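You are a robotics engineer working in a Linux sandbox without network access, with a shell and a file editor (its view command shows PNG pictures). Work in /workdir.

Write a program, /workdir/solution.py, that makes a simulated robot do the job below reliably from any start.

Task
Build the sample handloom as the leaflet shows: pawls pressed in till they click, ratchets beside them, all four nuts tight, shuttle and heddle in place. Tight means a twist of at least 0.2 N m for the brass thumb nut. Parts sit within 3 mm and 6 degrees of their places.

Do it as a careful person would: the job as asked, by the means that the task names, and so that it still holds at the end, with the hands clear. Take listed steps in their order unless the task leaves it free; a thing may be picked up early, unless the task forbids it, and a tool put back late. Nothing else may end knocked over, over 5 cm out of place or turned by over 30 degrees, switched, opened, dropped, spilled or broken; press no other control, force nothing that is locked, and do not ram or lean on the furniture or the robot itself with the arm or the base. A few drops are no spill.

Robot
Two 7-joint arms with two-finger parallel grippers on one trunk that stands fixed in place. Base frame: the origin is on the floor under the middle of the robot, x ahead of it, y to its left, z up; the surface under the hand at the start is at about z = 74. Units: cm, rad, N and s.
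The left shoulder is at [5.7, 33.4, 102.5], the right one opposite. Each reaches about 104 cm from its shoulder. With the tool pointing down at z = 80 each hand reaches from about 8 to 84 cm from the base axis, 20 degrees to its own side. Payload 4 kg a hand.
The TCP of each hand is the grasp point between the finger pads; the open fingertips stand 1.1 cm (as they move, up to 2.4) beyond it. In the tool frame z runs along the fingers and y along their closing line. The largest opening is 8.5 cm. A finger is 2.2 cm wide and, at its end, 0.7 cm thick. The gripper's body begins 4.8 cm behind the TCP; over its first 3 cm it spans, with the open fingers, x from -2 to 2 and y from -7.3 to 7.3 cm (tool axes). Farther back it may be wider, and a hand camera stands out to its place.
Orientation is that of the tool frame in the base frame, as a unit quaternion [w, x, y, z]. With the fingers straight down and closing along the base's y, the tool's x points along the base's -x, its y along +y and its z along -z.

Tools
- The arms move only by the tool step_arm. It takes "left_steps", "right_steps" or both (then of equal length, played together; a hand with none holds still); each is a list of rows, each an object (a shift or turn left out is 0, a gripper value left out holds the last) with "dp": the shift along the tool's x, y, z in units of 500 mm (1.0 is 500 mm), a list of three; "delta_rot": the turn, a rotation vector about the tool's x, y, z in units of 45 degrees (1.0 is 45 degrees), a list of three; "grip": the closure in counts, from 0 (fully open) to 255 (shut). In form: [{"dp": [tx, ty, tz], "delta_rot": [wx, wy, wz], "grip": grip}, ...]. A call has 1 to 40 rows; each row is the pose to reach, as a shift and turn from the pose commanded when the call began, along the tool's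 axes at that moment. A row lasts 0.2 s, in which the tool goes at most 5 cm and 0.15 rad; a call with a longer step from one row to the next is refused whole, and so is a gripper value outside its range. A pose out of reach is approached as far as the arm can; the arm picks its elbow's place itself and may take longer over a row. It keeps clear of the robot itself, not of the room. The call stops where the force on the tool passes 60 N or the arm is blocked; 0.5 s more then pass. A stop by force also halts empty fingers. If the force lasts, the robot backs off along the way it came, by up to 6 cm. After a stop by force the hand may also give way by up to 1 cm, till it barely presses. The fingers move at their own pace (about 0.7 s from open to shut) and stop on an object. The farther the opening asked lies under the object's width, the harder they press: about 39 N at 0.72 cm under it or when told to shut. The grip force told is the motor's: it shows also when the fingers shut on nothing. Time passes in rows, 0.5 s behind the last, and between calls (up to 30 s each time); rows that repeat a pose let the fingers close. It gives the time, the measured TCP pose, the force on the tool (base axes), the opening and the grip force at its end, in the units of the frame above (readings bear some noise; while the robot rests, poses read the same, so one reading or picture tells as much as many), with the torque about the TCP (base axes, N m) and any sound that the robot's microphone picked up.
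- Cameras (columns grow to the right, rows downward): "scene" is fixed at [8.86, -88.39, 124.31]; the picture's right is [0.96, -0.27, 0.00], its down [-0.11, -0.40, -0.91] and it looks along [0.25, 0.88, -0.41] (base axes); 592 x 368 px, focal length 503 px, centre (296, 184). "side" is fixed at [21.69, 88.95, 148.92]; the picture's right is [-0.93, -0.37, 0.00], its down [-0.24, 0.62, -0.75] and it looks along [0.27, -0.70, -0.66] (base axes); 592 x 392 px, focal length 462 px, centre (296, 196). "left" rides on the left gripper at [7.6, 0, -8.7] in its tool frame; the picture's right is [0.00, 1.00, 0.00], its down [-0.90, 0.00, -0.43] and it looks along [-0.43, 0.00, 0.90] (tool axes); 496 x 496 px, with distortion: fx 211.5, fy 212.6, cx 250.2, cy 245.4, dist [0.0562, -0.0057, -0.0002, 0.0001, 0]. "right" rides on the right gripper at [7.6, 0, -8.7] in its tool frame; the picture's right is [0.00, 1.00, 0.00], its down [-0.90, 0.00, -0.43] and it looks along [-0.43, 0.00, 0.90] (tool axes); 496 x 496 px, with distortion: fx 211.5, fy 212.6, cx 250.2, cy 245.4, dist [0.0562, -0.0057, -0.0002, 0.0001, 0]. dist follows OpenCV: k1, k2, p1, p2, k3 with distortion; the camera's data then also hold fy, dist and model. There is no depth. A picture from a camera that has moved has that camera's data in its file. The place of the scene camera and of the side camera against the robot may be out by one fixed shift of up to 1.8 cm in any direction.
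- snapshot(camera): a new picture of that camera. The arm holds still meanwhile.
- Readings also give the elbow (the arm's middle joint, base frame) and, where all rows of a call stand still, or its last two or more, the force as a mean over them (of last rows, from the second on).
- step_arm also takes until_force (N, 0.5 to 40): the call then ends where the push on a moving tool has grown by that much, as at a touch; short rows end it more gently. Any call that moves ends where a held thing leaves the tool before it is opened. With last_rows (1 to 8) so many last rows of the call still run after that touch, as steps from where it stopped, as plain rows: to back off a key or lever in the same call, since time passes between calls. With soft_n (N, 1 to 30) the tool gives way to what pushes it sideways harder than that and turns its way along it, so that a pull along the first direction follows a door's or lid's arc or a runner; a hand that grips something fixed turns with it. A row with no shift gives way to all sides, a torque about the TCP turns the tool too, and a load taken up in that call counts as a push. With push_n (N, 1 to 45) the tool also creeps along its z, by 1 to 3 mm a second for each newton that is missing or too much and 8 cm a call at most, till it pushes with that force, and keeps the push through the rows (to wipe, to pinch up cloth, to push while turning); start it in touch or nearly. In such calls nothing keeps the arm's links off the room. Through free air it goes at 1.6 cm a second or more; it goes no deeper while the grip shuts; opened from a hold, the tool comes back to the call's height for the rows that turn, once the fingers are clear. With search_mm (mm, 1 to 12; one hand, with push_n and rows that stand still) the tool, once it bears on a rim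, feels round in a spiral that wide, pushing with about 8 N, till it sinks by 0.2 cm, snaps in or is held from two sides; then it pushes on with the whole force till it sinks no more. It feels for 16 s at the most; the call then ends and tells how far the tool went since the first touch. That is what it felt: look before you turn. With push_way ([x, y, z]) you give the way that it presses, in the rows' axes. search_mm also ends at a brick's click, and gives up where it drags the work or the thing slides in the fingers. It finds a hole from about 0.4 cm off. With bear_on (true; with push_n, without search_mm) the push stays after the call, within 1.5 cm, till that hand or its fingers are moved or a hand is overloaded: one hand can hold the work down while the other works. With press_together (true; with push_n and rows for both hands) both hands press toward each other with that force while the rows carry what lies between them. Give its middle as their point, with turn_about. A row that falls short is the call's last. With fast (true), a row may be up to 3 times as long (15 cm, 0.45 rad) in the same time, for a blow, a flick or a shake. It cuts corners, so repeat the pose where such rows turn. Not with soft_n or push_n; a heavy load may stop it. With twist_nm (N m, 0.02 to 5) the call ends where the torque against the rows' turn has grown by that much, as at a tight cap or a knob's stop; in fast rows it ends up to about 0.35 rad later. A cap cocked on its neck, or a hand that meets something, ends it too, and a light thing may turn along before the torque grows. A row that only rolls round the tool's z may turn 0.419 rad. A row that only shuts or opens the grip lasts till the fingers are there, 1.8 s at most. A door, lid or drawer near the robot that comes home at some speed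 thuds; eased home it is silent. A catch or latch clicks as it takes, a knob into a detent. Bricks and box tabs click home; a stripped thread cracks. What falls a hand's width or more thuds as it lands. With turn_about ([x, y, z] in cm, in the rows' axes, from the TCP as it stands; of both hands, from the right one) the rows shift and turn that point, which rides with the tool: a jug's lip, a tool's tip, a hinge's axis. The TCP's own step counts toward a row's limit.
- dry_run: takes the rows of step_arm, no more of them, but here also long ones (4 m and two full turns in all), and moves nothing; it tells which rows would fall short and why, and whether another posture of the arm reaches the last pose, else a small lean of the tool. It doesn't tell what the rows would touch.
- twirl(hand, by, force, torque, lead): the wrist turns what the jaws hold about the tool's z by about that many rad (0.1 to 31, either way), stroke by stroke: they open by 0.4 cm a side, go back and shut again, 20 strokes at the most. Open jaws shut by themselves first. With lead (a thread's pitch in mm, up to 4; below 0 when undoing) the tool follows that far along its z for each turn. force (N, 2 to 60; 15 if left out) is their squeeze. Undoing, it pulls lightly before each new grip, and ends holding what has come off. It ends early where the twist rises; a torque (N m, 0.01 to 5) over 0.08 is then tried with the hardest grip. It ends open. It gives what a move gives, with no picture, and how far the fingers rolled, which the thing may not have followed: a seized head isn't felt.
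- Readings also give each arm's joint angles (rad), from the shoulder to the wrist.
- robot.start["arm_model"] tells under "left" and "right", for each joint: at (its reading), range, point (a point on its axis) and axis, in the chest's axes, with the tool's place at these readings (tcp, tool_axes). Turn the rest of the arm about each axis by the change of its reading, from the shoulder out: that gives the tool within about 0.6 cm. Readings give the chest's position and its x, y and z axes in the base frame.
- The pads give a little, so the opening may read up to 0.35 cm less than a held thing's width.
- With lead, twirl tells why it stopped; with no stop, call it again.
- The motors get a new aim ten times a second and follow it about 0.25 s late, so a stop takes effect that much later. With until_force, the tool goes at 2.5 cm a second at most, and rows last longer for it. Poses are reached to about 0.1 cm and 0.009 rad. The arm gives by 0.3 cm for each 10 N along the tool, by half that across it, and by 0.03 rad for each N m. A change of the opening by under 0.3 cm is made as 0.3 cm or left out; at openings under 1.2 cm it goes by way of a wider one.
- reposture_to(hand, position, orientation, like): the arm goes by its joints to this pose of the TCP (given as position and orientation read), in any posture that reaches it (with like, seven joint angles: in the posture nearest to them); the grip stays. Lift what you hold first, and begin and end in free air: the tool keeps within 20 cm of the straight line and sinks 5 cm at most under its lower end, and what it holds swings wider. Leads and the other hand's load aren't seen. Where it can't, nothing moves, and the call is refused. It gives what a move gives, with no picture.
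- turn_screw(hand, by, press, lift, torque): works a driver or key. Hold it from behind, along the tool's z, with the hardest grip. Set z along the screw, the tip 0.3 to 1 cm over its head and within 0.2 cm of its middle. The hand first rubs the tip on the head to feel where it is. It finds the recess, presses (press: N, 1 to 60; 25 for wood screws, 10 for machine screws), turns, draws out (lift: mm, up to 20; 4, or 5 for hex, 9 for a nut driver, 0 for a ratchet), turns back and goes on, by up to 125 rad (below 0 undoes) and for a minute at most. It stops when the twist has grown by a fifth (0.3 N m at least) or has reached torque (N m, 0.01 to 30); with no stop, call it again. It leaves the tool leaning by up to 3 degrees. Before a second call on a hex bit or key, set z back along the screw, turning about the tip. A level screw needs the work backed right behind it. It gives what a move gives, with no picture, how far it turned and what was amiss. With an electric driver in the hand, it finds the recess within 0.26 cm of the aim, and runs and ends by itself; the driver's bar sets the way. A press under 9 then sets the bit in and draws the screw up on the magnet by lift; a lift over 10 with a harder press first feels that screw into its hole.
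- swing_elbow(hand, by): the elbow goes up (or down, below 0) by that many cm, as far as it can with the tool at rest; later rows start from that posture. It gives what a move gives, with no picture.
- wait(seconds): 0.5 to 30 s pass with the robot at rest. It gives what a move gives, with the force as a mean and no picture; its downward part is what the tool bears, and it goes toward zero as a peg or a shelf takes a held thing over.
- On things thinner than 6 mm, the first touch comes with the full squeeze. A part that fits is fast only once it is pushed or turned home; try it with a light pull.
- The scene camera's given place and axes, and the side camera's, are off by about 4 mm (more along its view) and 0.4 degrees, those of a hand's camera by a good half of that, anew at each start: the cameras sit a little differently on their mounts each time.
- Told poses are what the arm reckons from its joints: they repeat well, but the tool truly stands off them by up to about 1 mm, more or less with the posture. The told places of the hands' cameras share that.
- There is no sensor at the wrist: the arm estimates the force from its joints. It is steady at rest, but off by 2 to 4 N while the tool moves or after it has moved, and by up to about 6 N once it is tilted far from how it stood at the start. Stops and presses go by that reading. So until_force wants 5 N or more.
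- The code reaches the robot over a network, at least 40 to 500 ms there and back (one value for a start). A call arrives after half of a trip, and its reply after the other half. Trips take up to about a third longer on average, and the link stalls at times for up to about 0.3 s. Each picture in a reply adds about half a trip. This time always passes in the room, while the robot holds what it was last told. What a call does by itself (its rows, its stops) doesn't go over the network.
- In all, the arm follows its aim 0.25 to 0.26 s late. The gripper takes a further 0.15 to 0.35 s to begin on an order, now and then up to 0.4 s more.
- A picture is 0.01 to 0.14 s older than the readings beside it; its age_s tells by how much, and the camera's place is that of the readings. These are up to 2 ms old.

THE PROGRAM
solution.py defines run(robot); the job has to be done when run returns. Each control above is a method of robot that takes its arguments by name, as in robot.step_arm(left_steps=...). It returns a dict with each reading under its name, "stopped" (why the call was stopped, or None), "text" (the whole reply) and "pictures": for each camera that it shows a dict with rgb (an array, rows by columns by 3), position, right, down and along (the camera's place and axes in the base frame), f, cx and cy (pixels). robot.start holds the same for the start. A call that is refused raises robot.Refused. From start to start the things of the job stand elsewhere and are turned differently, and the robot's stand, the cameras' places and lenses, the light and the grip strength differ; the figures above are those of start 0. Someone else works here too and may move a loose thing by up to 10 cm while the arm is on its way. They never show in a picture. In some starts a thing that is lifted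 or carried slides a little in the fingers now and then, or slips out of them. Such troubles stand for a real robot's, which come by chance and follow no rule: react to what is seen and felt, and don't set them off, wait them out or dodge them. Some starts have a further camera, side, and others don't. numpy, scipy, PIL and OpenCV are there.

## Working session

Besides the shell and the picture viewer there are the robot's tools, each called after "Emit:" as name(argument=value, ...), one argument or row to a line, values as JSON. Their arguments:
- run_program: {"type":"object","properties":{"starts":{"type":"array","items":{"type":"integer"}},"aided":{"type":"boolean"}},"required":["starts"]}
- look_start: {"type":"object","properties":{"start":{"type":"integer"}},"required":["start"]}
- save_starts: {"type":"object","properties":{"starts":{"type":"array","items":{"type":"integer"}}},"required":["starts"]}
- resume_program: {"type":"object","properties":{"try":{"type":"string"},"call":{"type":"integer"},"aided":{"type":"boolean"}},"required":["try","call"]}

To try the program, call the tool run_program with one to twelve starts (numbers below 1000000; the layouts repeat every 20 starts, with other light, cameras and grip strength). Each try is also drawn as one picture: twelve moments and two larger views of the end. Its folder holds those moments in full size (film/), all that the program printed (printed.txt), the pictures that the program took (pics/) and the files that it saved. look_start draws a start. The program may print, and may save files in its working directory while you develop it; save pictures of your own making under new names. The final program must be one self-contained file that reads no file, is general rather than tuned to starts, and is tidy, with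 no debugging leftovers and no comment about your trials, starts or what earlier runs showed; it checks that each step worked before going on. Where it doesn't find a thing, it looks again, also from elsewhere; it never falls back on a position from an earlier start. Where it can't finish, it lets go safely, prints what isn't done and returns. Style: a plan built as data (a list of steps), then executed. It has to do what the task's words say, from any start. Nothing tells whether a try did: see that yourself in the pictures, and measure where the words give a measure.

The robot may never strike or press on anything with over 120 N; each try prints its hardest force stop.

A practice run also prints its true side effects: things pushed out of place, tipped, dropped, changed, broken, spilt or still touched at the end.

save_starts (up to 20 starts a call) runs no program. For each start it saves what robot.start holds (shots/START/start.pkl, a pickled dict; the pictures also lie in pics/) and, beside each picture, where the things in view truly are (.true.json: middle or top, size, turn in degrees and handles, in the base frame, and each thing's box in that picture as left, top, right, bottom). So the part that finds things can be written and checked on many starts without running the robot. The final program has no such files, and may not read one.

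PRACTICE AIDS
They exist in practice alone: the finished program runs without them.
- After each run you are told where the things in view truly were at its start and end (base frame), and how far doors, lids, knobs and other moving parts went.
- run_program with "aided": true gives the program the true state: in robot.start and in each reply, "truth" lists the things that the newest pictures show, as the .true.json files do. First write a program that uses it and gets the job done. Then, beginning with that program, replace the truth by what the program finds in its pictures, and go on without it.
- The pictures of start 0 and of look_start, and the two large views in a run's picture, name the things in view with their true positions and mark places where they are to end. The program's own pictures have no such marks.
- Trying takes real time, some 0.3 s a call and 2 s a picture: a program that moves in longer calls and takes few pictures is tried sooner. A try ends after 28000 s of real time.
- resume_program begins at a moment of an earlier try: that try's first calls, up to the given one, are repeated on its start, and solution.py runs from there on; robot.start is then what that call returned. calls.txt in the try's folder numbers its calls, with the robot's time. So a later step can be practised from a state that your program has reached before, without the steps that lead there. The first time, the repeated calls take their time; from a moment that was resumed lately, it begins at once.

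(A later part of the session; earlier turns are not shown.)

```bash
cd /workdir; cat src/d_arm.py src/e_kinds.py
```

```text
# ---------------------------------------------------------------- arms

class Trouble(Exception):
    """A step did not go as meant."""


class Slipped(Trouble):
    """A part has left the fingers before its time."""


class Unfinished(Exception):
    """The job cannot go on."""


DOWN = turn(Y, 180)
CAMERA = shift(7.574, 0, -8.765) @ turn(Z, 90) @ turn(X, -25.48)
WIDE = 8.5


class Kinematics:
    """One arm's joints, from the model that the robot gives."""

    def __init__(self, model, chest, side):
        self.zero, self.limits = np.array(model["at"]), np.array(model["range"])
        self.points = apply(chest, model["point"])
        self.axes = unit(np.array(model["axis"])) @ chest[:3, :3].T
        self.tool = chest @ frame(model["tcp"], *model["tool_axes"][1:])
        self.side, self.shoulder = side, self.points[1]

    def forward(self, q):
        """The tool's pose and the points and axes of the joints."""
        R, p, points, axes = np.eye(3), np.zeros(3), [], []
        for point, axis, angle in zip(self.points, self.axes, q - self.zero):
            points.append(R @ point + p)
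            axes.append(R @ axis)
            R = R @ cv2.Rodrigues(axis * angle)[0]
            p = points[-1] - R @ point
        T = shift(p)
        T[:3, :3] = R
        return T @ self.tool, np.array(points), np.array(axes)

    def solve(self, T, q, rounds=30, elbow=None):
        """The joints nearest to q that reach T, with the third joint held at elbow if that is given."""
        q = np.array(q, float)
        free = np.ones(7)
        if elbow is not None:
            q[2], free[2] = elbow, 0
        for _ in range(rounds):
            now, points, axes = self.forward(q)
            error = np.r_[now[:3, :3] @ cv2.Rodrigues(now[:3, :3].T @ T[:3, :3])[0][:, 0], (T - now)[:3, 3] / 30]
            if norm(error) < 2e-3:
                return q
            J = np.r_[axes.T, np.cross(axes, now[:3, 3] - points).T / 30] * free
            step = J.T @ np.linalg.solve(J @ J.T + 1e-3 * np.eye(6), error)
            q += step * min(1, 0.6 / norm(step))
            q[3] = max(q[3], 0.1)
        return None

    def margin(self, q):
        """How far the joints are from their limits and from a stretched arm, in rad."""
        return -1 if q is None else min((q - self.limits[:, 0]).min(), (self.limits[:, 1] - q).min(), q[3] - 0.12)

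    def posture(self, T, wanted=0.15):
        """Easy joint angles for a tool pose, elbow up and a little out; None if it is out of reach."""
        wrist = apply(T, (0, 0, -30.95)) - self.shoulder
        if not 26 < norm(wrist) < 73.2:
            return None
        bearing = np.arctan2(wrist[1], wrist[0]) * -self.side
        for elbow in (-0.6, -1.1, 0.0, -1.6):
            q = self.solve(T, (bearing - 0.1, 0.8, elbow, 1.4, 0.4, 1.2, 0.0), elbow=elbow)
            if q is not None:
                q = (q + np.pi) % (2 * np.pi) - np.pi
                if self.margin(q) > wanted:
                    return q
        return None

    def track(self, poses, q):
        """The joints at the end of a path and the least margin on the way."""
        least = 9
        for T in poses:
            q = self.solve(T, q, 10)
            least = min(least, self.margin(q))
            if q is None:
                break
        return q, least


def between(A, B, step_cm, step_deg=7.5):
    """Poses from just after A up to B."""
    distance, angle = gap(A, B)
    count = max(1, int(np.ceil(max(distance / step_cm, angle / step_deg))))
    return [blend(A, B, k / count) for k in range(1, count + 1)]


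def lean_of(T):
    """The least turn that takes a tool from straight down to the way it points, as a rotation vector."""
    return unit(np.cross(-Z, T[:3, 2])) * np.radians(tilt_of(-T[:3, 2]))


class Hand:
    """One arm with its gripper and camera, and the latest readings of them."""

    def __init__(self, robot, name):
        self.robot, self.name, self.side = robot, name, 1 if name == "left" else -1
        start = robot.start
        chest = frame(start["chest position"], *start["chest axes"][1:])
        self.arm = Kinematics(start["arm_model"][name], chest, self.side)
        self.mount = np.eye(4)
        self.offsets, self.bias, self.clicked = [np.zeros(3)], np.zeros(3), False
        self.read(start)

    def read(self, reply):
        """Takes a reply's readings. The position is brought into line with the camera's told place."""
        w, x, y, z = reply[self.name + "_orientation"]
        self.told = shift(reply[self.name + "_position"]) @ spin(Rotation.from_quat([x, y, z, w]).as_rotvec())
        self.pose = shift(np.median(self.offsets[-12:], axis=0) + self.bias) @ self.told
        self.joints = np.array(reply[self.name + "_joint angles"])
        self.opening = reply[self.name + "_grip_width"]
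        self.force = np.array(reply[self.name + "_wrist_force"])
        self.clicked |= any(sound in reply.get("text", "").partition("heard")[2] for sound in ("snap", "click"))
        self.reply = reply

    def look(self):
        view = View(self.robot.snapshot(camera=self.name)["pictures"][self.name], self.mount)
        self.offsets.append((view.told @ inv(CAMERA) - self.told)[:3, 3])
        view.told[:3, 3] += self.bias
        self.pose = view.told @ inv(CAMERA)
        view.blockers = gripper(self.opening).moved(self.pose)
        return view

    def correct(self, step, views):
        """Shifts this arm's reckoning of the room, also in the pictures that it has taken."""
        self.bias = self.bias + step
        for T in [self.pose] + [view.told for view in views]:
            T[:3, 3] += step

    def call(self, control, **arguments):
        self.read(getattr(self.robot, control)(hand=self.name, **arguments))
        return self.reply

    def play(self, poses, opening=None, **options):
        """Takes the tool through the poses, one a row. Returns why it was stopped, or None."""
        for first in range(0, len(poses), 40):
            rows = [{"dp": list(apply(inv(self.pose), T[:3, 3]) / 50),
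                     "delta_rot": list(rotvec_between(self.pose, T) / (np.pi / 4))} for T in poses[first:first + 40]]
            if opening is not None:
                rows[0]["grip"] = int(np.clip(round(255 * (1 - opening / WIDE)), 0, 255))
            self.read(self.robot.step_arm(**{self.name + "_steps": rows}, **options))
            if self.reply["stopped"] or gap(self.pose, poses[first:first + 40][-1])[0] > 0.8:
                return self.reply["stopped"] or "fell short"
        return None

    def move(self, T, step_cm=4.0, **options):
        return self.play(between(self.pose, T, step_cm), **options)

    def stay(self, rows=1, opening=None, **options):
        return self.play([self.pose] * rows, opening, **options)

    def grip(self, opening):
        self.stay(1, opening)

    def press(self, force, rows=5, **options):
        """Pushes straight down with a force, whichever way the tool points."""
        self.stay(rows, push_n=force, push_way=list(-self.pose[2, :3]), **options)

    def reposture(self, T, joints):
        x, y, z, w = Rotation.from_matrix(T[:3, :3]).as_quat()
        self.call("reposture_to", position=list(T[:3, 3]), orientation=[w, x, y, z], like=list(joints))

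    def crossing(self, start, goal, joints):
        """A path round the shoulder to the goal, turning the way that the wrist allows."""
        hub = self.arm.shoulder[:2]
        a, b = (complex(*(T[:2, 3] - hub)) for T in (start, goal))
        sweep = np.angle(b / a)
        change = goal[:3, :3] @ start[:3, :3].T
        yaw = np.arctan2(change[1, 0] - change[0, 1], change[0, 0] + change[1, 1])
        by_joints = -self.side * (joints - self.joints)[[0, 2, 4, 6]] @ (1, -0.7, 0.7, 1)
        yaw += 2 * np.pi * round((by_joints - yaw) / (2 * np.pi))
        lean, final = (spin(lean_of(T)) for T in (start, goal))
        level, aim = inv(lean) @ start, inv(final) @ goal
        rest = (spin(-yaw * Z) @ aim @ inv(level))[:2, 0]
        yaw += np.arctan2(rest[1], rest[0])
        length = np.hypot(abs(abs(b) - abs(a)) + abs(sweep) * max(abs(a), abs(b)), goal[2, 3] - start[2, 3])
        count = int(max(length / 4, (abs(yaw) + norm(rotvec_between(lean, final))) / 0.13)) + 1
        path = []
        for share in np.arange(1, count + 1) / count:
            T = blend(lean, final, share) @ spin(share * yaw * Z) @ level
            point = (abs(a) + share * (abs(b) - abs(a))) * np.exp(1j * (np.angle(a) + share * sweep))
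            T[:3, 3] = hub[0] + point.real, hub[1] + point.imag, start[2, 3] + share * (goal[2, 3] - start[2, 3])
            path.append(T)
        return path


# ---------------------------------------------------------------- the kinds of part

@dataclass
class Hold:
    """A way to take a part: the point between the pads, the line they close on, how far the tips may pass it."""
    point: tuple
    axis: np.ndarray
    width: float
    bites: tuple
    cost: float = 0.0


@dataclass(eq=False)
class Kind:
    """Twins are the turns that leave a part as it was, flips those that only leave it looking much the same.

    Rests are the ways it may lie, the right way up first. The core is what has the materials' colours.
    The entry is how far over its seat it first meets the loom.
    """
    name: str
    shape: Shape
    materials: dict
    twins: list
    flips: list
    rests: list
    holds: list
    entry: float = 0.0
    core: Solids = None

    def __post_init__(self):
        core = self.core or self.shape.solids
        points = np.random.default_rng(0).uniform(self.shape.skin.min(0) - 1.2, self.shape.skin.max(0) + 1.2, (9000, 3))
        distance = core.distance(points)
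        self.inside, self.around = points[distance < -0.1][:100], points[(distance > 0.45) & (distance < 1.1)][:160]
        self.outward = unit(np.column_stack([core.distance(self.around + 0.1 * axis) - core.distance(self.around)
                                             for axis in (X, Y, Z)]))
        self.ups = np.array([(rest @ twin)[2, :3] for rest in self.rests for twin in self.twins])
        self.small = self.shape.size < 10

    def tidied(self, T):
        """The same pose, with a round part spun so that its frame lies as level as it can."""
        if self.shape is BEAM:
            return frame(T[:3, 3], T[:3, 1], Z - T[2, 1] * T[:3, 1])
        if self.shape is NUT:
            axis = T[:3, 2] * np.copysign(1, T[2, 2])
            return frame(T[:3, 3], np.cross(Z, axis) if tilt_of(axis) > 0.5 else Y, axis)
        return T


def turns(axis, step):
    return [turn(axis, angle) for angle in range(0, 360, step)]


def either_end_up(poses):
    return poses + [turn(X, 180) @ T for T in poses]


SAME = [np.eye(4)]
HALF_TURNS = SAME + [turn(axis, 180) for axis in (Z, X, Y)]
ANY_FACE = SAME + [turn(X, 90), turn(X, -90), turn(Y, 90), turn(Y, -90), turn(X, 180)]
DARK = {"dark wood": 1, "pale wood": 0.04}

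BASES = Kind("base", BASE, {"pale wood": 1, "brass": 0.5}, SAME, HALF_TURNS[:2], SAME,
             [Hold((-9.75, 1, -0.8), X, 5.5, (0.3,))], core=BASE.solids[~BASE.solids.is_rod])
PAWLS = Kind("pawl", PAWL, {"red": 1, "orange": 0.3}, either_end_up(turns(Z, 90)), turns(Z, 30)[:3], ANY_FACE[:2],
             [Hold((0, 0, 1.7), Y, 1.2, (0.9, 0.3, -0.1, -0.4))], 1.1)
CHEEKS = Kind("cheek", CHEEK, {"red wood": 1, "red": 0.8, "orange": 0.6, "dark wood": 0.5, "pale wood": 0.15},
              turns(Z, 180), HALF_TURNS[::2], ANY_FACE[:3], [Hold((0, 0, 0.7), Y, 2.0, (0.8,))], 8.2)
CLOTH_BEAMS, WARP_BEAMS = (Kind(name, BEAM, {material: 1}, turns(Y, 10), HALF_TURNS[:2], SAME,
                                [Hold((0, -2, 0), X, 3.05, (0.9,))], 1.6, rod(Y, 8.6, 1.53))
                           for name, material in (("cloth beam", "green"), ("warp beam", "cream")))
BEARINGS = Kind("bearing block", BEARING, DARK, SAME, HALF_TURNS, ANY_FACE,
                [Hold((-1.5, 0, 0), Y, 2.0, (0.35, 0, -0.3)), Hold((-2.1, 0, 0), Y, 2.0, (0.35, 0), 0.4),
                 Hold((0, 0, 0), Y, 2.0, (0.35, 0, -0.3), 1), Hold((1.6, 0, 0), Y, 2.0, (0.35, 0), 1.5),
                 Hold((0, 0, 0), X, 5.8, (0.35, 0, -0.3), 3)], 3.2)
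NUTS = Kind("thumb nut", NUT, {"brass": 1}, either_end_up(turns(Z, 30)),
            SAME + [turn(axis, 50 * s) for axis in (X, Y) for s in SIDES], ANY_FACE[:2],
            [Hold((0, 0, 0), Y, 2.56, (0.3, 0, -0.3))], 1.8)
POSTS = Kind("heddle block", POST, DARK, SAME, [shift(0, 0, 0.65) @ T @ shift(0, 0, -0.65) for T in HALF_TURNS], ANY_FACE,
             [Hold((0, 0, 1.1), X, 3.6, (0.6, 0.2, -0.2)), Hold((0, 0, 1.1), Y, 2.0, (0.6, 0.2), 0.7)], 1.3)
SHUTTLES = Kind("shuttle", SHUTTLE, {"orange": 1, "red wood": 0.5, "red": 0.5}, turns(Z, 180), SAME, SAME,
                [Hold((0, 0, 0), X, 2.6, (0.55, 0.3))], 0.6, box(0.95, 10, 0.5))
HEDDLES = Kind("heddle", HEDDLE, {"grey": 1, "cream": 1, "dark wood": 0.6, "pale wood": 0.15}, turns(Z, 180), SAME, SAME,
               [Hold((0, 0, 3.7), X, 1.2, (0.7,))], 3.4, box(0.5, 10.15, 3))
```

```bash
cd /workdir; cat src/f_find.py src/g_bench.py
```

```text
# ---------------------------------------------------------------- finding things

# Each material against the tray's felt: mean and spread of log green, log red/green and log blue/green.
MATERIALS = {
    "felt": [((0, 0, 0), (0.3, 0.07, 0.05)), ((-0.7, -0.08, -0.03), (0.3, 0.1, 0.07))],
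    "pale wood": [((1.1, -0.27, -0.46), (0.25, 0.05, 0.06)), ((0.6, -0.2, -0.52), (0.35, 0.06, 0.09))],
    "dark wood": [((0.35, -0.22, -0.27), (0.3, 0.09, 0.08)), ((-0.25, -0.12, -0.38), (0.4, 0.1, 0.11))],
    "red wood": [((0.5, 0.1, -0.7), (0.3, 0.08, 0.16)), ((-0.25, 0.12, -0.72), (0.35, 0.1, 0.17))],
    "brass": [((0.6, -0.22, -0.88), (0.45, 0.1, 0.14)), ((1.5, -0.45, -0.6), (0.25, 0.1, 0.2))],
    "cream": [((1.2, -0.39, -0.26), (0.25, 0.04, 0.04))],
    "green": [((0.7, -1.1, -0.25), (0.35, 0.12, 0.06))],
    "orange": [((0.25, 0.42, -0.9), (0.25, 0.1, 0.16))],
    "red": [((-0.3, 0.7, -0.38), (0.35, 0.16, 0.12))],
    "grey": [((-0.3, -0.45, -0.1), (0.6, 0.1, 0.08)), ((1.3, -0.48, -0.12), (0.4, 0.07, 0.07))],
}


def material_map(view, materials):
    """How likely each pixel is to show one of the materials, which come with weights."""
    r, g, b = np.moveaxis(view.smooth, 2, 0)
    if view.likelihoods is None:
        felt = view.smooth[(b > 0.85 * g) & (r > 1.5 * g) & (r < 2.6 * g) & (g > 20)]
        felt = np.median(np.r_[felt, np.tile((90, 48, 51), (200, 1))], axis=0)
        red, green, blue = np.moveaxis(np.log((view.smooth + 8) / np.float32(felt + 8)), 2, 0)
        odds = {}
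        for name, modes in MATERIALS.items():
            odds[name] = 0
            for mean, spread in modes:
                off = [(tone - m) / s for tone, m, s in zip((green, red - green, blue - green), mean, spread)]
                off[1] = np.where(r > 246, np.maximum(off[1], 0), off[1])
                odds[name] += (1 + sum(o * o for o in off) / 5) ** -4 / float(np.prod(spread) * len(modes))
        total = sum(odds.values())
        view.likelihoods = {name: np.float16(odd / total) for name, odd in odds.items()}
    return sum(weight * np.float32(view.likelihoods[name]) for name, weight in materials.items())


def placed(poses, points):
    return points @ poses[:, :3, :3].transpose(0, 2, 1) + poses[:, None, :3, 3]


class Hull:
    """The places in a region that have a kind's colours in all pictures that show them."""

    def __init__(self, kind, views, region, solids):
        self.step = 0.4 if kind.small else 0.55
        self.low, high = np.array(region, float)
        axes = [np.arange(a, b, self.step, dtype=np.float32) for a, b in zip(self.low, high)]
        self.filled = np.zeros([len(axis) + 2 for axis in axes], np.float32)
        points = np.stack(np.meshgrid(*axes, indexing="ij"), -1).reshape(-1, 3)
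        maps = [material_map(view, kind.materials) for view in views]
        votes = [np.float32((image > 0.3) - 1.5 * (view.likelihoods["felt"] > 0.9)) for view, image in zip(views, maps)]
        kept, values = [], []
        for batch in np.array_split(points, len(points) // 20000 + 1):
            batch = batch[sum(view.sample(view.project(batch), vote) for view, vote in zip(views, votes)) > 1.2]
            total, seen = np.zeros((2, len(batch)))
            for view, image in zip(views, maps):
                shows = view.shows(batch, solids)
                total += shows * np.log(0.12 + view.sample(view.project(batch), image))
                seen += shows
            value = np.clip(np.exp(total / np.maximum(seen, 1)) - 0.12, 0, 1) * seen ** 2 / (seen ** 2 + 1)
            kept.append(batch[value > 0.08])
            values.append(value[value > 0.08])
        self.points = np.concatenate(kept)
        self.filled.flat[self.cells(self.points)] = np.concatenate(values)

    def cells(self, points):
        index = ((points - self.low) / self.step + 1.5).astype(int)
        return np.ravel_multi_index(np.moveaxis(index, -1, 0), self.filled.shape, mode="clip")

    def at(self, points):
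        return self.filled.ravel()[self.cells(points)]

    def score(self, kind, poses):
        """How well the kind fills the hull in each pose, lying low, and leaves none of it at its sides."""
        inside = placed(poses, kind.inside)
        beside = np.abs(poses[:, 2, :3] @ kind.outward.T) < 0.7
        left_over = (self.at(placed(poses, kind.around)) * beside).sum(1) / beside.sum(1)
        raised = np.clip(inside[..., 2].min(1) - TABLE_Z - BOARD_THICK - 0.3, 0, 1.5)
        return self.at(inside).mean(1) - 0.8 * left_over - 0.1 * kind.small * raised

    def best_pose(self, kind, rest, chance, near=None):
        """The best score and level pose, from random tries that are improved round by round."""
        weights = np.float64(self.at(self.points)) ** 3
        if near is not None:
            weights *= np.exp(-(norm(self.points - near, axis=1) / 2) ** 2)
        count, size = 1000 if near is not None else 3000, kind.shape.size
        poses = np.tile(rest, (count, 1, 1))
        poses[:, :3, :3] = Rotation.from_euler("z", chance.uniform(0, 7, (count, 1))).as_matrix() @ rest[:3, :3]
        poses[:, :3, 3] = (chance.choice(self.points, count, p=weights / weights.sum())
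                           - np.einsum("nij,nj->ni", poses[:, :3, :3], chance.choice(kind.inside, count)))
        for keep, spread in zip((50, 30, 20, 10, 6, 3, 2), np.geomspace(0.3 * size + 0.3, 0.2, 7)):
            scores = self.score(kind, poses).reshape(count, -1)
            best = np.argsort(-scores.max(1))[:keep]
            poses = np.repeat(poses.reshape(count, -1, 4, 4)[best, scores.argmax(1)[best]], 400 // keep, axis=0)
            steps = chance.normal(0, spread, (len(poses), 4)) * chance.random((len(poses), 4)) ** 2
            steps[::400 // keep], count = 0, keep
            poses[:, :3, :3] = Rotation.from_euler("z", 1.5 * steps[:, 3:] / size).as_matrix() @ poses[:, :3, :3]
            poses[:, :3, 3] += steps[:, :3]
        scores = self.score(kind, poses)
        return scores.max(), poses[scores.argmax()]

    def erase(self, kind, pose):
        """Empties the hull round a part and for a little way over it."""
        solids = kind.shape.solids.moved(pose)
        inside = np.min([solids.distance(self.points - lift * Z) for lift in (0, 1, 2)], axis=0) < 0.6
        self.filled.flat[self.cells(self.points[inside])] = 0
        self.points = self.points[~inside]


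def clearest(views, shape, T, solids, count=5):
    """The pictures that show most of a shape."""
    skin = apply(T, shape.skin[::len(shape.skin) // 40 + 1])
    merits = np.array([view.shows(skin, solids).mean() / norm(view.eye - T[:3, 3]) for view in views])
    return [views[i] for i in np.argsort(-merits)[:count] if merits[i] >= 0.4 * merits.max()]


def levelled(kind, T):
    """The nearest pose in which the kind lies as it would on a level top, and how far off that is."""
    up = T[:3, :3] @ kind.ups[np.argmax(kind.ups @ T[2, :3])]
    return nudged(T, np.r_[unit(np.cross(up, Z)) * np.radians(tilt_of(up)), 0, 0, 0]), tilt_of(up)


def settle(kind, views, guesses, solids, filling=lambda T: 0):
    """The best fit from several guesses, their look-alike turns, and jolts of the best so far while it is poor."""
    fits = []

    def attempt(guess, hold=leeway(10, 1), reaches=(6, 4, 3, 2)):
        fit = fit_pose(views, kind.shape, guess, solids, hold, reaches)
        fit.merit = fit.support + 0.4 * filling(fit.pose) + 0.02 * (tilt_of(fit.pose[:3, 2]) < 30)
        fits.append(fit)
        return fit

    def best():
        return max(fits, key=lambda fit: fit.merit)

    for guess in guesses:
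        attempt(guess, leeway((2, 2, 15), 1))
    jolts = [shift(0.7 * s * axis) for axis in (X, Y, Z) for s in SIDES]
    jolts += [turn(axis, 28 * s) for axis in (X, Y, Z) for s in SIDES if kind.small]
    for _ in range(4):
        before = best()
        for flip in kind.flips:
            attempt(before.pose @ flip)
        if best().support > 0.68:
            break
        middle = best().pose
        for jolt in jolts:
            attempt(middle @ jolt)
        if best().merit < before.merit + 0.025:
            break
    level, off = levelled(kind, best().pose)
    if off < 12:
        attempt(level, leeway((0.1, 0.1, 15), 1), (4, 3, 2, 2)).merit += 0.03
    return best()


def hunt(wanted, views, region, solids):
    """Finds parts of one colour in a region, given as its lowest and highest corner. Wanted lists their kinds."""
    hull, chance = Hull(wanted[0], views, region, solids), np.random.default_rng(len(views))
    wanted, found = list(wanted), []
    for _ in range(len(wanted) + 4):
        if not wanted or len(hull.points) < 20:
            break
        kinds = list(dict.fromkeys(wanted))
        score, pose, kind = max(((*hull.best_pose(kind, kind.rests[0], chance), kind) for kind in kinds), key=lambda o: o[0])
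        if score < 0.03:
            break
        near = solids.near(pose[:3, 3], 30)
        clear, options = clearest(views, kind.shape, pose, near), []
        for other in [kind] + [other for other in kinds if other is not kind]:
            rated = [hull.best_pose(other, rest, chance, pose[:3, 3]) for rest in other.rests] if other.small else [(score, pose)]
            guesses = [T for value, T in rated if value > max(value for value, _ in rated) - 0.3]
            guesses += [shift(0, 0, TABLE_Z + 0.5 - apply(T, other.shape.skin)[:, 2].min()) @ T for T in guesses]
            options.append((other, settle(other, clear, guesses, near, lambda T: hull.score(other, T[None])[0])))
            if DEBUG: fit = options[-1][1]; print('    ', other.name, ypr(pose), '%.2f ->' % score, ypr(fit.pose), '%.2f %.2f' % (fit.merit, fit.support), fit.count)  #dbg
            if options[-1][1].support > 0.6:
                break
        other, fit = max(options, key=lambda option: option[1].merit)
        if fit.support > 0.42 and fit.merit > fit.support + 0.04:
            kind, pose = other, fit.pose
            wanted.remove(kind)
            found.append((kind, fit))
            solids = solids + kind.shape.solids.moved(pose)
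        hull.erase(kind, pose)
    return found
DEBUG=False  #dbg


# ---------------------------------------------------------------- the bench and moving over it

@dataclass(eq=False)
class Part:
    kind: Kind
    pose: np.ndarray
    handled: bool = False
    troubles: int = 0

    def solids(self):
        return self.kind.shape.solids.moved(self.pose)


class Bench:
    """What is known to stand on the table, and the two hands that work over it."""

    def __init__(self, robot):
        self.hands = [Hand(robot, "left"), Hand(robot, "right")]
        self.tray = self.base = None
        self.loose, self.built = [], []
        self.working = list(self.hands)
        self.trying, self.failed = None, []

    def fixtures(self):
        if self.tray is None:
            return box((15, 150), 120, (TABLE_Z - 10, TABLE_Z + 12))
        return (TABLE + BOARD + HOLDERS + LEAFLET + RAGS).moved(self.tray)

    def loom(self):
        """The base with all that is built on it, as one shape."""
        return Shape.joined([(BASE, np.eye(4))] + [(part.kind.shape, part.pose) for part in self.built])

    def solids(self, *left_out, with_loom=True):
        out = self.fixtures() + union(part.solids() for part in self.loose if part not in left_out)
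        if with_loom and self.base is not None:
            out += (BASE.solids + union(part.solids() for part in self.built if part not in left_out)).moved(self.base)
        return out

    def call_on(self, hand):
        """Sends the other hand to its resting place."""
        for other in self.hands:
            if other is not hand and other in self.working:
                self.rest(other)
        self.working = [hand]

    def rest(self, hand):
        self.travel(hand, shift(28, 58 * hand.side, 103) @ turn(Z, 70 * hand.side) @ DOWN)

    def route(self, hand, goal, opening, solids, load):
        """The lowest clear way up, across and down to the goal that the joints can follow."""
        joints = hand.arm.posture(goal, 0.05)
        if joints is None:
            raise Trouble(f"the {hand.name} hand cannot reach that far")
        points, extra = hand_skin(round(min(max(opening, hand.opening), WIDE), 1))
        points, extra = np.r_[points, load], np.r_[extra, np.zeros(len(load))]

        def room(T):
            return solids.room(apply(T, points), extra)

        for wanted in (1.5, 0.5):
            clear = None
            for z, draw_in in itertools.product(np.arange(min(goal[2, 3], hand.pose[2, 3]), 114, 2.0), (0, 4, 9)):
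                start, end = (self.over(hand, T, z, draw_in) for T in (hand.pose, goal))
                across = hand.crossing(start, end, joints)
                if any(room(T) < wanted for T in across[::-1] + [start]):
                    continue
                path = between(hand.pose, start, 3) + across + between(end, goal, 3)
                if draw_in and any(room(T) < min(wanted, room(goal), room(hand.pose)) - 0.1 for T in path):
                    continue
                if hand.arm.track(path, hand.joints)[1] > 0.03:
                    return path, joints
                clear = z if clear is None else clear
                if z > clear + 6:
                    break
        return None, joints

    @staticmethod
    def over(hand, T, z, draw_in):
        """A pose raised to at least z, and drawn in towards the middle of the arm's reach."""
        out = apply(T, (0, 0, -31))[:2] - hand.arm.shoulder[:2]
        return shift(*(unit(out) * draw_in * np.sign(45 - norm(out))), 0) @ at_height(T, max(z, T[2, 3]))

    def travel(self, hand, goal, opening=None, carrying=None):
        """Takes the tool to the goal. What it carries is a part with its pose in the tool's frame."""
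        load = np.zeros((0, 3)) if carrying is None else apply(carrying.pose, carrying.kind.shape.skin)
        for _ in range(3):
            path, joints = self.route(hand, goal, opening or hand.opening, self.solids(), load)
            if path is None:
                self.unwind(hand, goal, joints)
                continue
            stopped = hand.play(path, opening)
            if carrying is not None and hand.opening < carrying.width - 0.5:
                raise Slipped(f"a {carrying.kind.name} slipped out of the {hand.name} hand")
            if not stopped and gap(hand.pose, goal)[1] < 2:
                return
            if "force" in (stopped or ""):
                raise Trouble(f"the {hand.name} arm met something on its way")
            self.unwind(hand, goal, joints)
        raise Trouble(f"the {hand.name} arm finds no way")

    def unwind(self, hand, goal, joints):
        """Goes by the joints, high over the bench, where no straight way suits the wrist."""
        start, end = (self.over(hand, T, 102, 10) for T in (hand.pose, goal))
        hand.move(self.over(hand, hand.pose, 92, 1))
        hand.move(start)
        like = hand.arm.solve(end, joints)
        try:
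            hand.reposture(end, joints if like is None else like)
        except hand.robot.Refused as refusal:
            raise Trouble(f"the {hand.name} arm cannot change its posture") from refusal

    def lookout(self, hand, target, distance, apart_from=(), near=None, sight=None, slant=15):
        """A tool pose whose camera has a clear sight of the target, from another side than the given eyes."""
        solids = self.solids()
        near = hand.pose if near is None else near
        now = hand.arm.posture(near, 0)
        points, extra = hand_skin(round(hand.opening, 1))
        aim = CAMERA[:3, :3] @ unit(np.array([0, -0.12, 1]))
        options = []
        for yaw, pitch, roll, farther in itertools.product(range(0, 360, 30), (-35, -18, 0, 18), (-24, 0, 24), (0, 5, 11)):
            T = turn(Z, yaw) @ turn(Y, -pitch) @ turn(X, roll) @ DOWN
            ray = T[:3, :3] @ aim
            T[:3, 3] = target - (distance + farther) * ray - T[:3, :3] @ CAMERA[:3, 3]
            spread = min([np.degrees(norm(ray - unit(target - eye))) for eye in apart_from] + [32])
            cost = gap(near, T)[1] / 60 + abs(tilt_of(-ray) - slant) / 15 + farther / 6 + (32 - spread) / 6
            options.append((cost, T))
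        best = None
        for cost, T in sorted(options, key=lambda option: option[0]):
            if best is not None and cost > best[0]:
                break
            joints = hand.arm.posture(T, 0.25)
            if joints is None or solids.room(apply(T, points), extra) < 1.5:
                continue
            around = target + np.array([(1, 1, 0.7), (1, -1, 0.7), (-1, 1, 0.7), (-1, -1, 0.7)])
            cost += 4 * (sight or solids).hides(around, apply(T, CAMERA[:3, 3])).mean()
            cost += 0 if now is None else abs(joints - now).max() / 3
            if best is None or cost < best[0]:
                best = cost, T
        if best is None:
            raise Trouble(f"the {hand.name} hand cannot get a sight of that place")
        return best[1]

    def look_at(self, hand, target, distance, **options):
        self.call_on(hand)
        self.travel(hand, self.lookout(hand, np.asarray(target, float), distance, **options))
        return hand.look()
```

```bash
cd /workdir; cat src/h_plan.py; cat dev/fake.py dev/dbg.py dev/gt.py
```

```text
# ---------------------------------------------------------------- choosing grasps

STANDOFF = 4.0
LET_GO = 0.8
NEVER = 1e3


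@dataclass(eq=False)
class Grasp:
    hold: Hold
    tool: np.ndarray
    cost: float


@functools.lru_cache(None)
def grasps_of(kind):
    """All tool poses, in the part's frame, in which only the pads meet it."""
    out = []
    for hold in kind.holds:
        points, extra = hand_skin(round(hold.width + LET_GO, 1))
        for side, around, (rank, bite) in itertools.product(SIDES, turns(hold.axis, 15), enumerate(hold.bites)):
            way = around[:3, :3] @ np.roll(hold.axis, 1)
            tool = frame(hold.point + way * (bite - finger_tip(hold.width)), side * hold.axis, way)
            if kind.shape.solids.room(apply(tool, points), extra) > 0.15:
                out.append(Grasp(hold, tool, hold.cost + 0.4 * rank))
    return out


@dataclass
class Move:
    """One hand's carrying of a part from its start to its end pose."""
    cost: float
    hand: Hand = None
    grasp: Grasp = None
    start: np.ndarray = None
    opening: float = 0.0
    end: np.ndarray = None


class Planner:
    """Finds the easiest move of one part among the things that stand round it."""

    def __init__(self, bench, part):
        self.bench, self.part, self.solids = bench, part, bench.solids(part)
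        self.known = {}

    def strain(self, hand, T, rise):
        """The cost for an arm of holding the tool here, and of coming down to it."""
        joints = hand.arm.posture(T, 0.08)
        if joints is None or hand.arm.margin(hand.arm.solve(shift(0, 0, rise) @ T, joints)) < 0.04:
            return NEVER
        failed = sum(who is hand and gap(T, before)[0] < 2 and gap(T, before)[1] < 20 for who, before in self.bench.failed)
        return 3 * max(0, 0.7 - joints[3]) + 2 * max(0, 0.4 - hand.arm.margin(joints)) + 1.5 * failed

    def crowding(self, T, opening):
        """The cost of how near the open hand comes to other things, here and on its way in."""
        points, extra = hand_skin(round(opening, 1))
        room = min(self.solids.room(apply(T @ shift(0, 0, -back), points), extra, 0.5) for back in (0, 2, STANDOFF))
        return NEVER if room < 0.06 else 8 * max(0, 0.33 - room)

    def stance(self, hand, T, openings, rise):
        """The cost of a tool pose with the best of the openings, and that opening."""
        key = hand.name, np.round(T + 1e-4, 2).tobytes(), openings, rise
            best = self.strain(hand, T, rise), openings[0]
            if best[0] < NEVER:
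                best = min((best[0] + self.crowding(T, opening) + 0.3 * rank, opening) for rank, opening in enumerate(openings))
            self.known[key] = best

    def easiest(self, hand, tools, costs, openings, rise, limit):
        """Which of the tool poses is cheapest, given what each costs at the least."""
        best = limit, None, None
        for i in np.argsort(costs):
            if costs[i] >= best[0] - 0.05:
                break
            cost, opening = self.stance(hand, tools[i], openings, rise)
            if costs[i] + cost < best[0]:
                best = costs[i] + cost, i, opening
        return best

    @staticmethod
    def leaning(tools, easy, most):
        lean = np.degrees(np.arccos(np.clip(-tools[:, 2, 2], -1, 1)))
        return np.where(lean < most, (lean / easy) ** 1.5, NEVER)

    @staticmethod
    def turning(tools, T):
        return np.arccos(np.clip((np.einsum("nij,ij->n", tools[:, :3, :3], T[:3, :3]) - 1) / 2, -1, 1)) / np.pi

    def best_move(self, ends, end_costs, entry, easy, most, limit=40):
        """The cheapest move to one of the end poses, where the tool may lean easily and at most by so many degrees."""
        kind, best = self.part.kind, Move(limit)
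        if not len(ends):
            return best
        starts, options = self.part.pose @ np.array(kind.twins), []
        for grasp in grasps_of(kind):
            picks, puts = starts @ grasp.tool, ends @ grasp.tool
            first, second = self.leaning(picks, 30, 62), self.leaning(puts, easy, most) + end_costs
            options.append((grasp.cost + first.min() + second.min(), grasp, picks, puts, first, second))
        for least, grasp, picks, puts, first, second in sorted(options, key=lambda option: option[0]):
            if least >= best.cost - 0.05:
                break
            width = grasp.hold.width
            for hand in self.bench.hands:
                spent = grasp.cost + 0.4 * (hand not in self.bench.working)
                cost, i, opening = self.easiest(hand, picks, first + 0.3 * self.turning(picks, hand.pose),
                                                (width + 1.4, width + 0.8), 4, best.cost - spent - second.min())
                if i is None:
                    continue
                spent += cost
                cost, j, _ = self.easiest(hand, puts, second + 0.8 * self.turning(puts, picks[i]),
                                          (width + LET_GO,), entry + 1.5, best.cost - spent)
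                if j is not None:
                    best = Move(spent + cost, hand, grasp, starts[i], opening, ends[j])
        return best

    def to_seat(self, seat):
        kind = self.part.kind
        if kind is NUTS and tilt_of(self.part.pose[:3, 2]) > 2:
            return Move(NEVER)
        return self.best_move(seat @ np.array(kind.twins), 0, kind.entry, 15, 2 if kind is NUTS else 56)

    def resting_places(self, seat, rests):
        """Free poses on the felt that the hands at the part and at the seat can both reach, with their costs."""
        kind, tray, here = self.part.kind, self.bench.tray, self.part.pose[:3, 3]
        spots = apply(tray, [(x, y, -BASE_THICK) for x in np.arange(-18, 12, 1.5) for y in np.arange(-42, 40, 2.0)])
        things = self.solids[self.solids.halves[:, :2].min(1) < 15]
        free = things.distance(spots + 0.5 * Z)
        costs = np.maximum(0, 6 - free) / 5 + (norm(spots - here, axis=1) + norm(spots - seat[:3, 3], axis=1)) / 80
        for point, weight in ((here, 0.05), (seat[:3, 3], 0.3)):
            shoulder = min((hand.arm.shoulder for hand in self.bench.hands), key=lambda at: norm(at - point))
            costs += weight * np.maximum(0, np.abs(norm((spots - shoulder)[:, :2], axis=1) - 48) - 17)
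        for _, before in self.bench.failed:
            costs += 1.5 * (norm((spots - before[:3, 3])[:, :2], axis=1) < 4)
        ends, end_costs, taken = [], [], []
        for i in np.argsort(costs):
            if free[i] < 2 or any(norm(spots[i] - other) < 4 for other in taken):
                continue
            count = len(ends)
            for around, (rest, cost) in itertools.product(turns(Z, 30), rests):
                T = tray @ around @ rest
                T[:3, 3] = spots[i] - Z * (kind.shape.skin @ T[2, :3]).min()
                skin = apply(T, kind.shape.skin)
                if things.room(skin) > 1 and BOARD.moved(tray).distance(skin * (1, 1, 0) + Z * (TABLE_Z + 0.4)).max() < -0.39:
                    ends.append(T)
                    end_costs.append(costs[i] + cost)
            if len(ends) > count:
                taken.append(spots[i])
            if len(taken) == 6:
                break
        return np.array(ends), np.array(end_costs) - min(end_costs, default=0)

    def to_felt(self, seat):
        """A move that sets the part down the right way up, or else nearer to that than it lies."""
        kind = self.part.kind
        rests = [(np.eye(4), 0)]
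        if kind is NUTS:
            rests += [(turn(Y, angle), abs(angle) / 15) for angle in (-30, -15, 15, 30)]
        if tilt_of(self.part.pose[:3, 2]) > 125:
            rests += [(rest, 2) for rest in kind.rests[1:5]]
        return self.best_move(*self.resting_places(seat, rests), 1, 30, 56)
import json,glob
class Sim:
    "kinematic stand-in"
    class Refused(Exception): pass
    def __init__(s,k):
        s.start=d=pickle.load(open(f'/workdir/shots/{k}/start.pkl','rb'));s.t=0;s.h={};s.n=dict(rep=0,pic=0,short=0)
        tr={}
        for f in glob.glob(f'/workdir/shots/{k}/pics/*.true.json'):
            for t in json.load(open(f))['things']: tr[(t['name'],tuple(t['centre']))]=t
        d['truth']=list(tr.values())
        for n in ('left','right'):
            H=Hand(s,n);s.h[n]=dict(arm=H.arm,q=H.joints,T=H.arm.forward(H.joints)[0],w=8.5)
        s.start={**d,**s.reply()}
    def reply(s,stopped=None,**k):
        r=dict(stopped=stopped,text='',time_s=round(s.t,1),**k)
        for n,h in s.h.items():
            x,y,z,w=Rotation.from_matrix(h['T'][:3,:3]).as_quat()
            r.update({n+'_position':list(h['T'][:3,3]),n+'_orientation':[w,x,y,z],n+'_joint angles':list(h['q']),n+'_grip_width':h['w'],n+'_wrist_force':[0,0,0]})
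        return r
    def moved(s,n,k): return None
    def gripped(s,n,w): s.h[n]['w']=w
    def step_arm(s,left_steps=None,right_steps=None,**k):
        n='left' if left_steps else 'right';h=s.h[n];T0=P=h['T'];rows=left_steps or right_steps;assert len(rows)<=40;s.t+=0.8
        for r in rows:
            T=T0@shift(np.array(r['dp'])*50)@spin(np.array(r['delta_rot'])*np.pi/4);d,a=gap(P,T);assert d<=5 and a<=8.6,(d,a);P=T
            if 'grip' in r: s.gripped(n,8.5*(1-r['grip']/255))
            q=h['arm'].solve(T,h['q']);s.t+=0.2
            if q is None or (q<h['arm'].limits[:,0]).any() or (q>h['arm'].limits[:,1]).any(): s.n['short']+=1;continue
            h['q'],h['T']=q,T
            st=s.moved(n,k)
            if st: return s.reply(st)
        return s.reply()
    def reposture_to(s,hand,position,orientation,like):
        h=s.h[hand];w,x,y,z=orientation;T=shift(position)@spin(Rotation.from_quat([x,y,z,w]).as_rotvec());q=h['arm'].solve(T,like);s.t+=10;s.n['rep']+=1
        if q is None: raise s.Refused()
        h['q'],h['T']=q,T;s.moved(hand,{});return s.reply()
    def snapshot(s,camera):
        T=s.h[camera]['T']@CAMERA;s.t+=0.5;s.n['pic']+=1
        return dict(pictures={camera:dict(f=211.5,fy=212.6,cx=250.2,cy=245.4,dist=(0.0562,-0.0057),rgb=np.zeros((496,496,3),np.uint8),position=T[:3,3],down=T[:3,1],along=T[:3,2])})
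import glob as _g, pickle, sys, os, time
for _f in sorted(_g.glob('/workdir/src/[a-y]_*.py')): exec(compile(open(_f).read(),_f,'exec'))
np.set_printoptions(precision=3,suppress=True,linewidth=170)
CAMT=frame([7.6,0,-8.7],[-0.9022,0,-0.4313],[-0.4313,0,0.9022])
def oldview(f,mount=None,opening=8.52):
    pic=pickle.load(open(f+'.pkl','rb'))['pic']; v=View(pic,mount)
    v.blockers=(gripper(opening)).moved(v.told@inv(CAMT)); v.name=f.split('/')[-1]; return v
def draw(view,items,others=Solids(),sc=3,crop=True,size=None,reach=2):
    im=cv2.resize(view.rgb[...,::-1],None,fx=sc,fy=sc,interpolation=cv2.INTER_CUBIC); allp=[]
    for shape,T in items:
        e=match_edges(view,shape,T,others,reach); allp.append(view.project(apply(T,shape.skin)))
        for p,m,s in zip(e.pixels,e.misses,e.strengths):
            c=(0,255,0) if s*np.exp(-0.5*(m/0.8)**2)>0.5 else (255,255,0)
            cv2.circle(im,tuple(np.round(((p+0.5)*sc-0.5)*16).astype(int)),14,c,-1,cv2.LINE_AA,4)
    if crop and allp:
        a=np.concatenate(allp); lo=np.clip(a.min(0)-12,0,480);hi=np.clip(a.max(0)+12,16,496)
        im=im[int(lo[1]*sc):int(hi[1]*sc),int(lo[0]*sc):int(hi[0]*sc)]
    im=cv2.rotate(im,cv2.ROTATE_180)
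    if size:
        k=size/max(im.shape[:2]); im=cv2.resize(im,None,fx=k,fy=k,interpolation=cv2.INTER_AREA if k<1 else cv2.INTER_CUBIC)
    return im
def sheet(name,ims,W=1800):
    rows=[];cur=[]
    for im in ims:
        im=im[:,:W]
        if sum(i.shape[1] for i in cur)+im.shape[1]>W: rows.append(cur);cur=[]
        cur.append(im)
    rows.append(cur);out=[]
    for r in rows:
        h=max(i.shape[0] for i in r); a=np.hstack([cv2.copyMakeBorder(i,0,h-len(i),0,0,0) for i in r]); out.append(a)
    w=max(a.shape[1] for a in out)
    cv2.imwrite('/workdir/v/'+name+'.png',np.vstack([cv2.copyMakeBorder(a,0,0,0,w-a.shape[1],0) for a in out]))
def lines(views,shape,T,others=Solids(),reach=3,minn=8,thr=0.05):
    "per straight model edge: how far it should move (part frame)"
    G={}
    for v in views:
        e=match_edges(v,shape,T,others,reach); P=apply(inv(T),e.points);S=e.slopes@T[:3,:3]
        for p,s,m,w in zip(P,S,e.misses,e.strengths):
            a=np.argmin(abs(s)); 
            if abs(s[a])>0.02*norm(s) or w<0.5 or (shape.solids.is_rod.any() and shape.solids[shape.solids.is_rod].distance(p)[0]<0.01): continue
            k=('xyz'[a],)+tuple(np.round(np.delete(p,a),2)+0.0); G.setdefault(k,[]).append((*np.delete(s,a),m))
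    for k in sorted(G):
        A=np.array(G[k])
        if len(A)<minn: continue
        w=np.ones(len(A))
        for _ in range(10):
            N=(A[:,:2].T*w)@A[:,:2]+np.eye(2)*20;x=np.linalg.solve(N,(A[:,:2].T*w)@A[:,2]);r=A[:,2]-A[:,:2]@x;w=1/(1+(r/0.5)**2)
        if (abs(x)>thr).any(): print(k[0],np.array(k[1:]),'->',(np.array(k[1:])+x).round(2),'n',len(A),'sd',np.sqrt(np.diag(inv(N))).round(2),'r %.2f'%np.median(abs(r)))
def ypr(T): return np.r_[T[:3,3],Rotation.from_matrix(T[:3,:3]).as_euler('ZYX',degrees=True)].round(2)
PIC=dict(f=211.5,fy=212.6,cx=250.2,cy=245.4,dist=(0.0562,-0.0057))
def load(f):
    d=pickle.load(open(f if f.endswith('.pkl') else f+'.pkl','rb')); T=d['told']
    v=View(dict(PIC,rgb=cv2.imdecode(d['rgb'],1),position=T[:3,3],down=T[:3,1],along=T[:3,2]),d['mount'],Solids(*d['blockers'])); v.d=d; return v
def raw(v,sc=1.2,c=None,r=None):
    im=v.rgb[...,::-1]
    if c is not None:
        u=np.round(v.project(np.array(c,float))).astype(int); im=cv2.copyMakeBorder(im,r,r,r,r,0)[u[1]:u[1]+2*r,u[0]:u[0]+2*r]
    return cv2.rotate(cv2.resize(im,None,fx=sc,fy=sc,interpolation=cv2.INTER_CUBIC),cv2.ROTATE_180)
def ortho(view,o,u,v,nu,nv,S=40,g=1):
    a=(np.arange(int(nu*S))+0.5)/S-nu/2;b=nv/2-(np.arange(int(nv*S))+0.5)/S
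    A,B=np.meshgrid(a,b);W=np.array(o,float)+A[...,None]*np.array(u,float)+B[...,None]*np.array(v,float)
    uv=view.project(W).astype(np.float32)
    im=cv2.remap(view.rgb,uv[...,0],uv[...,1],cv2.INTER_CUBIC)[...,::-1].copy()
    ks=[k for k in range(-int(nu/2),int(nu/2)+1) if k%g==0];js=[k for k in range(-int(nv/2),int(nv/2)+1) if k%g==0]
    for k in ks:
        x=int((k+nu/2)*S); cv2.putText(im,str(k),(x-6,12),0,0.35,(0,255,255),1)
        for j in js: y=int((nv/2-j)*S); im[max(y-1,0):y+1,max(x-1,0):x+1]=(0,255,0)
    for j in js: cv2.putText(im,str(j),(2,int((nv/2-j)*S)+4),0,0.35,(0,255,255),1)
    return im
class Fake:
    def __init__(s,k): s.start=pickle.load(open(f'/workdir/shots/{k}/start.pkl','rb'))
import json,glob
RUNS={0:'015_start0',3:'015_start3',4:'015_start4',10:'015_start10',15:'015_start15',17:'015_start17',19:'014_start19'}
def truth(k):
    tr={}
    for f in glob.glob(f'/workdir/shots/{k%20}/pics/*.true.json'):
        for t in json.load(open(f))['things']: tr[(t['name'],tuple(t['centre']))]=t
    return list(tr.values())
def views(k,tag): return [load(f) for f in sorted(glob.glob(f'/workdir/runs/{RUNS[k]}/{tag}*.pkl'))]
def gt(k):
    "rough true poses in my frames; tilted ones flagged"
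    out=[]
    for t in truth(k):
        n,c,y,tl=t['name'],np.array(t['centre']),t['yaw'],t['tilt']
        if n=='bearing block': out.append(('bearing',BEARING,shift(c)@turn(Z,y+90),tl))
        elif n=='heddle block': out.append(('post',POST,shift(c)@turn(Z,y-90),tl))
        elif n=='loom cheek': out.append(('cheek',CHEEK,shift(c)@turn(Z,y+90),tl))
        elif n=='brass thumb nut': out.append(('nut',NUT,shift(c),tl))
        elif n=='ratchet pawl': out.append(('pawl',PAWL,shift(c)@turn(Z,y+90),tl))
        elif n=='rigid heddle': out.append(('heddle',HEDDLE,shift(c)@turn(Z,y+90),tl))
        elif n.endswith('shuttle'): out.append(('shuttle',SHUTTLE,shift(c)@turn(Z,y+90),tl))
        elif n.endswith('beam'): out.append((n.split()[0],BEAM,shift(c+(-1.45,0,0))@turn(Z,90),0))
    return out
```

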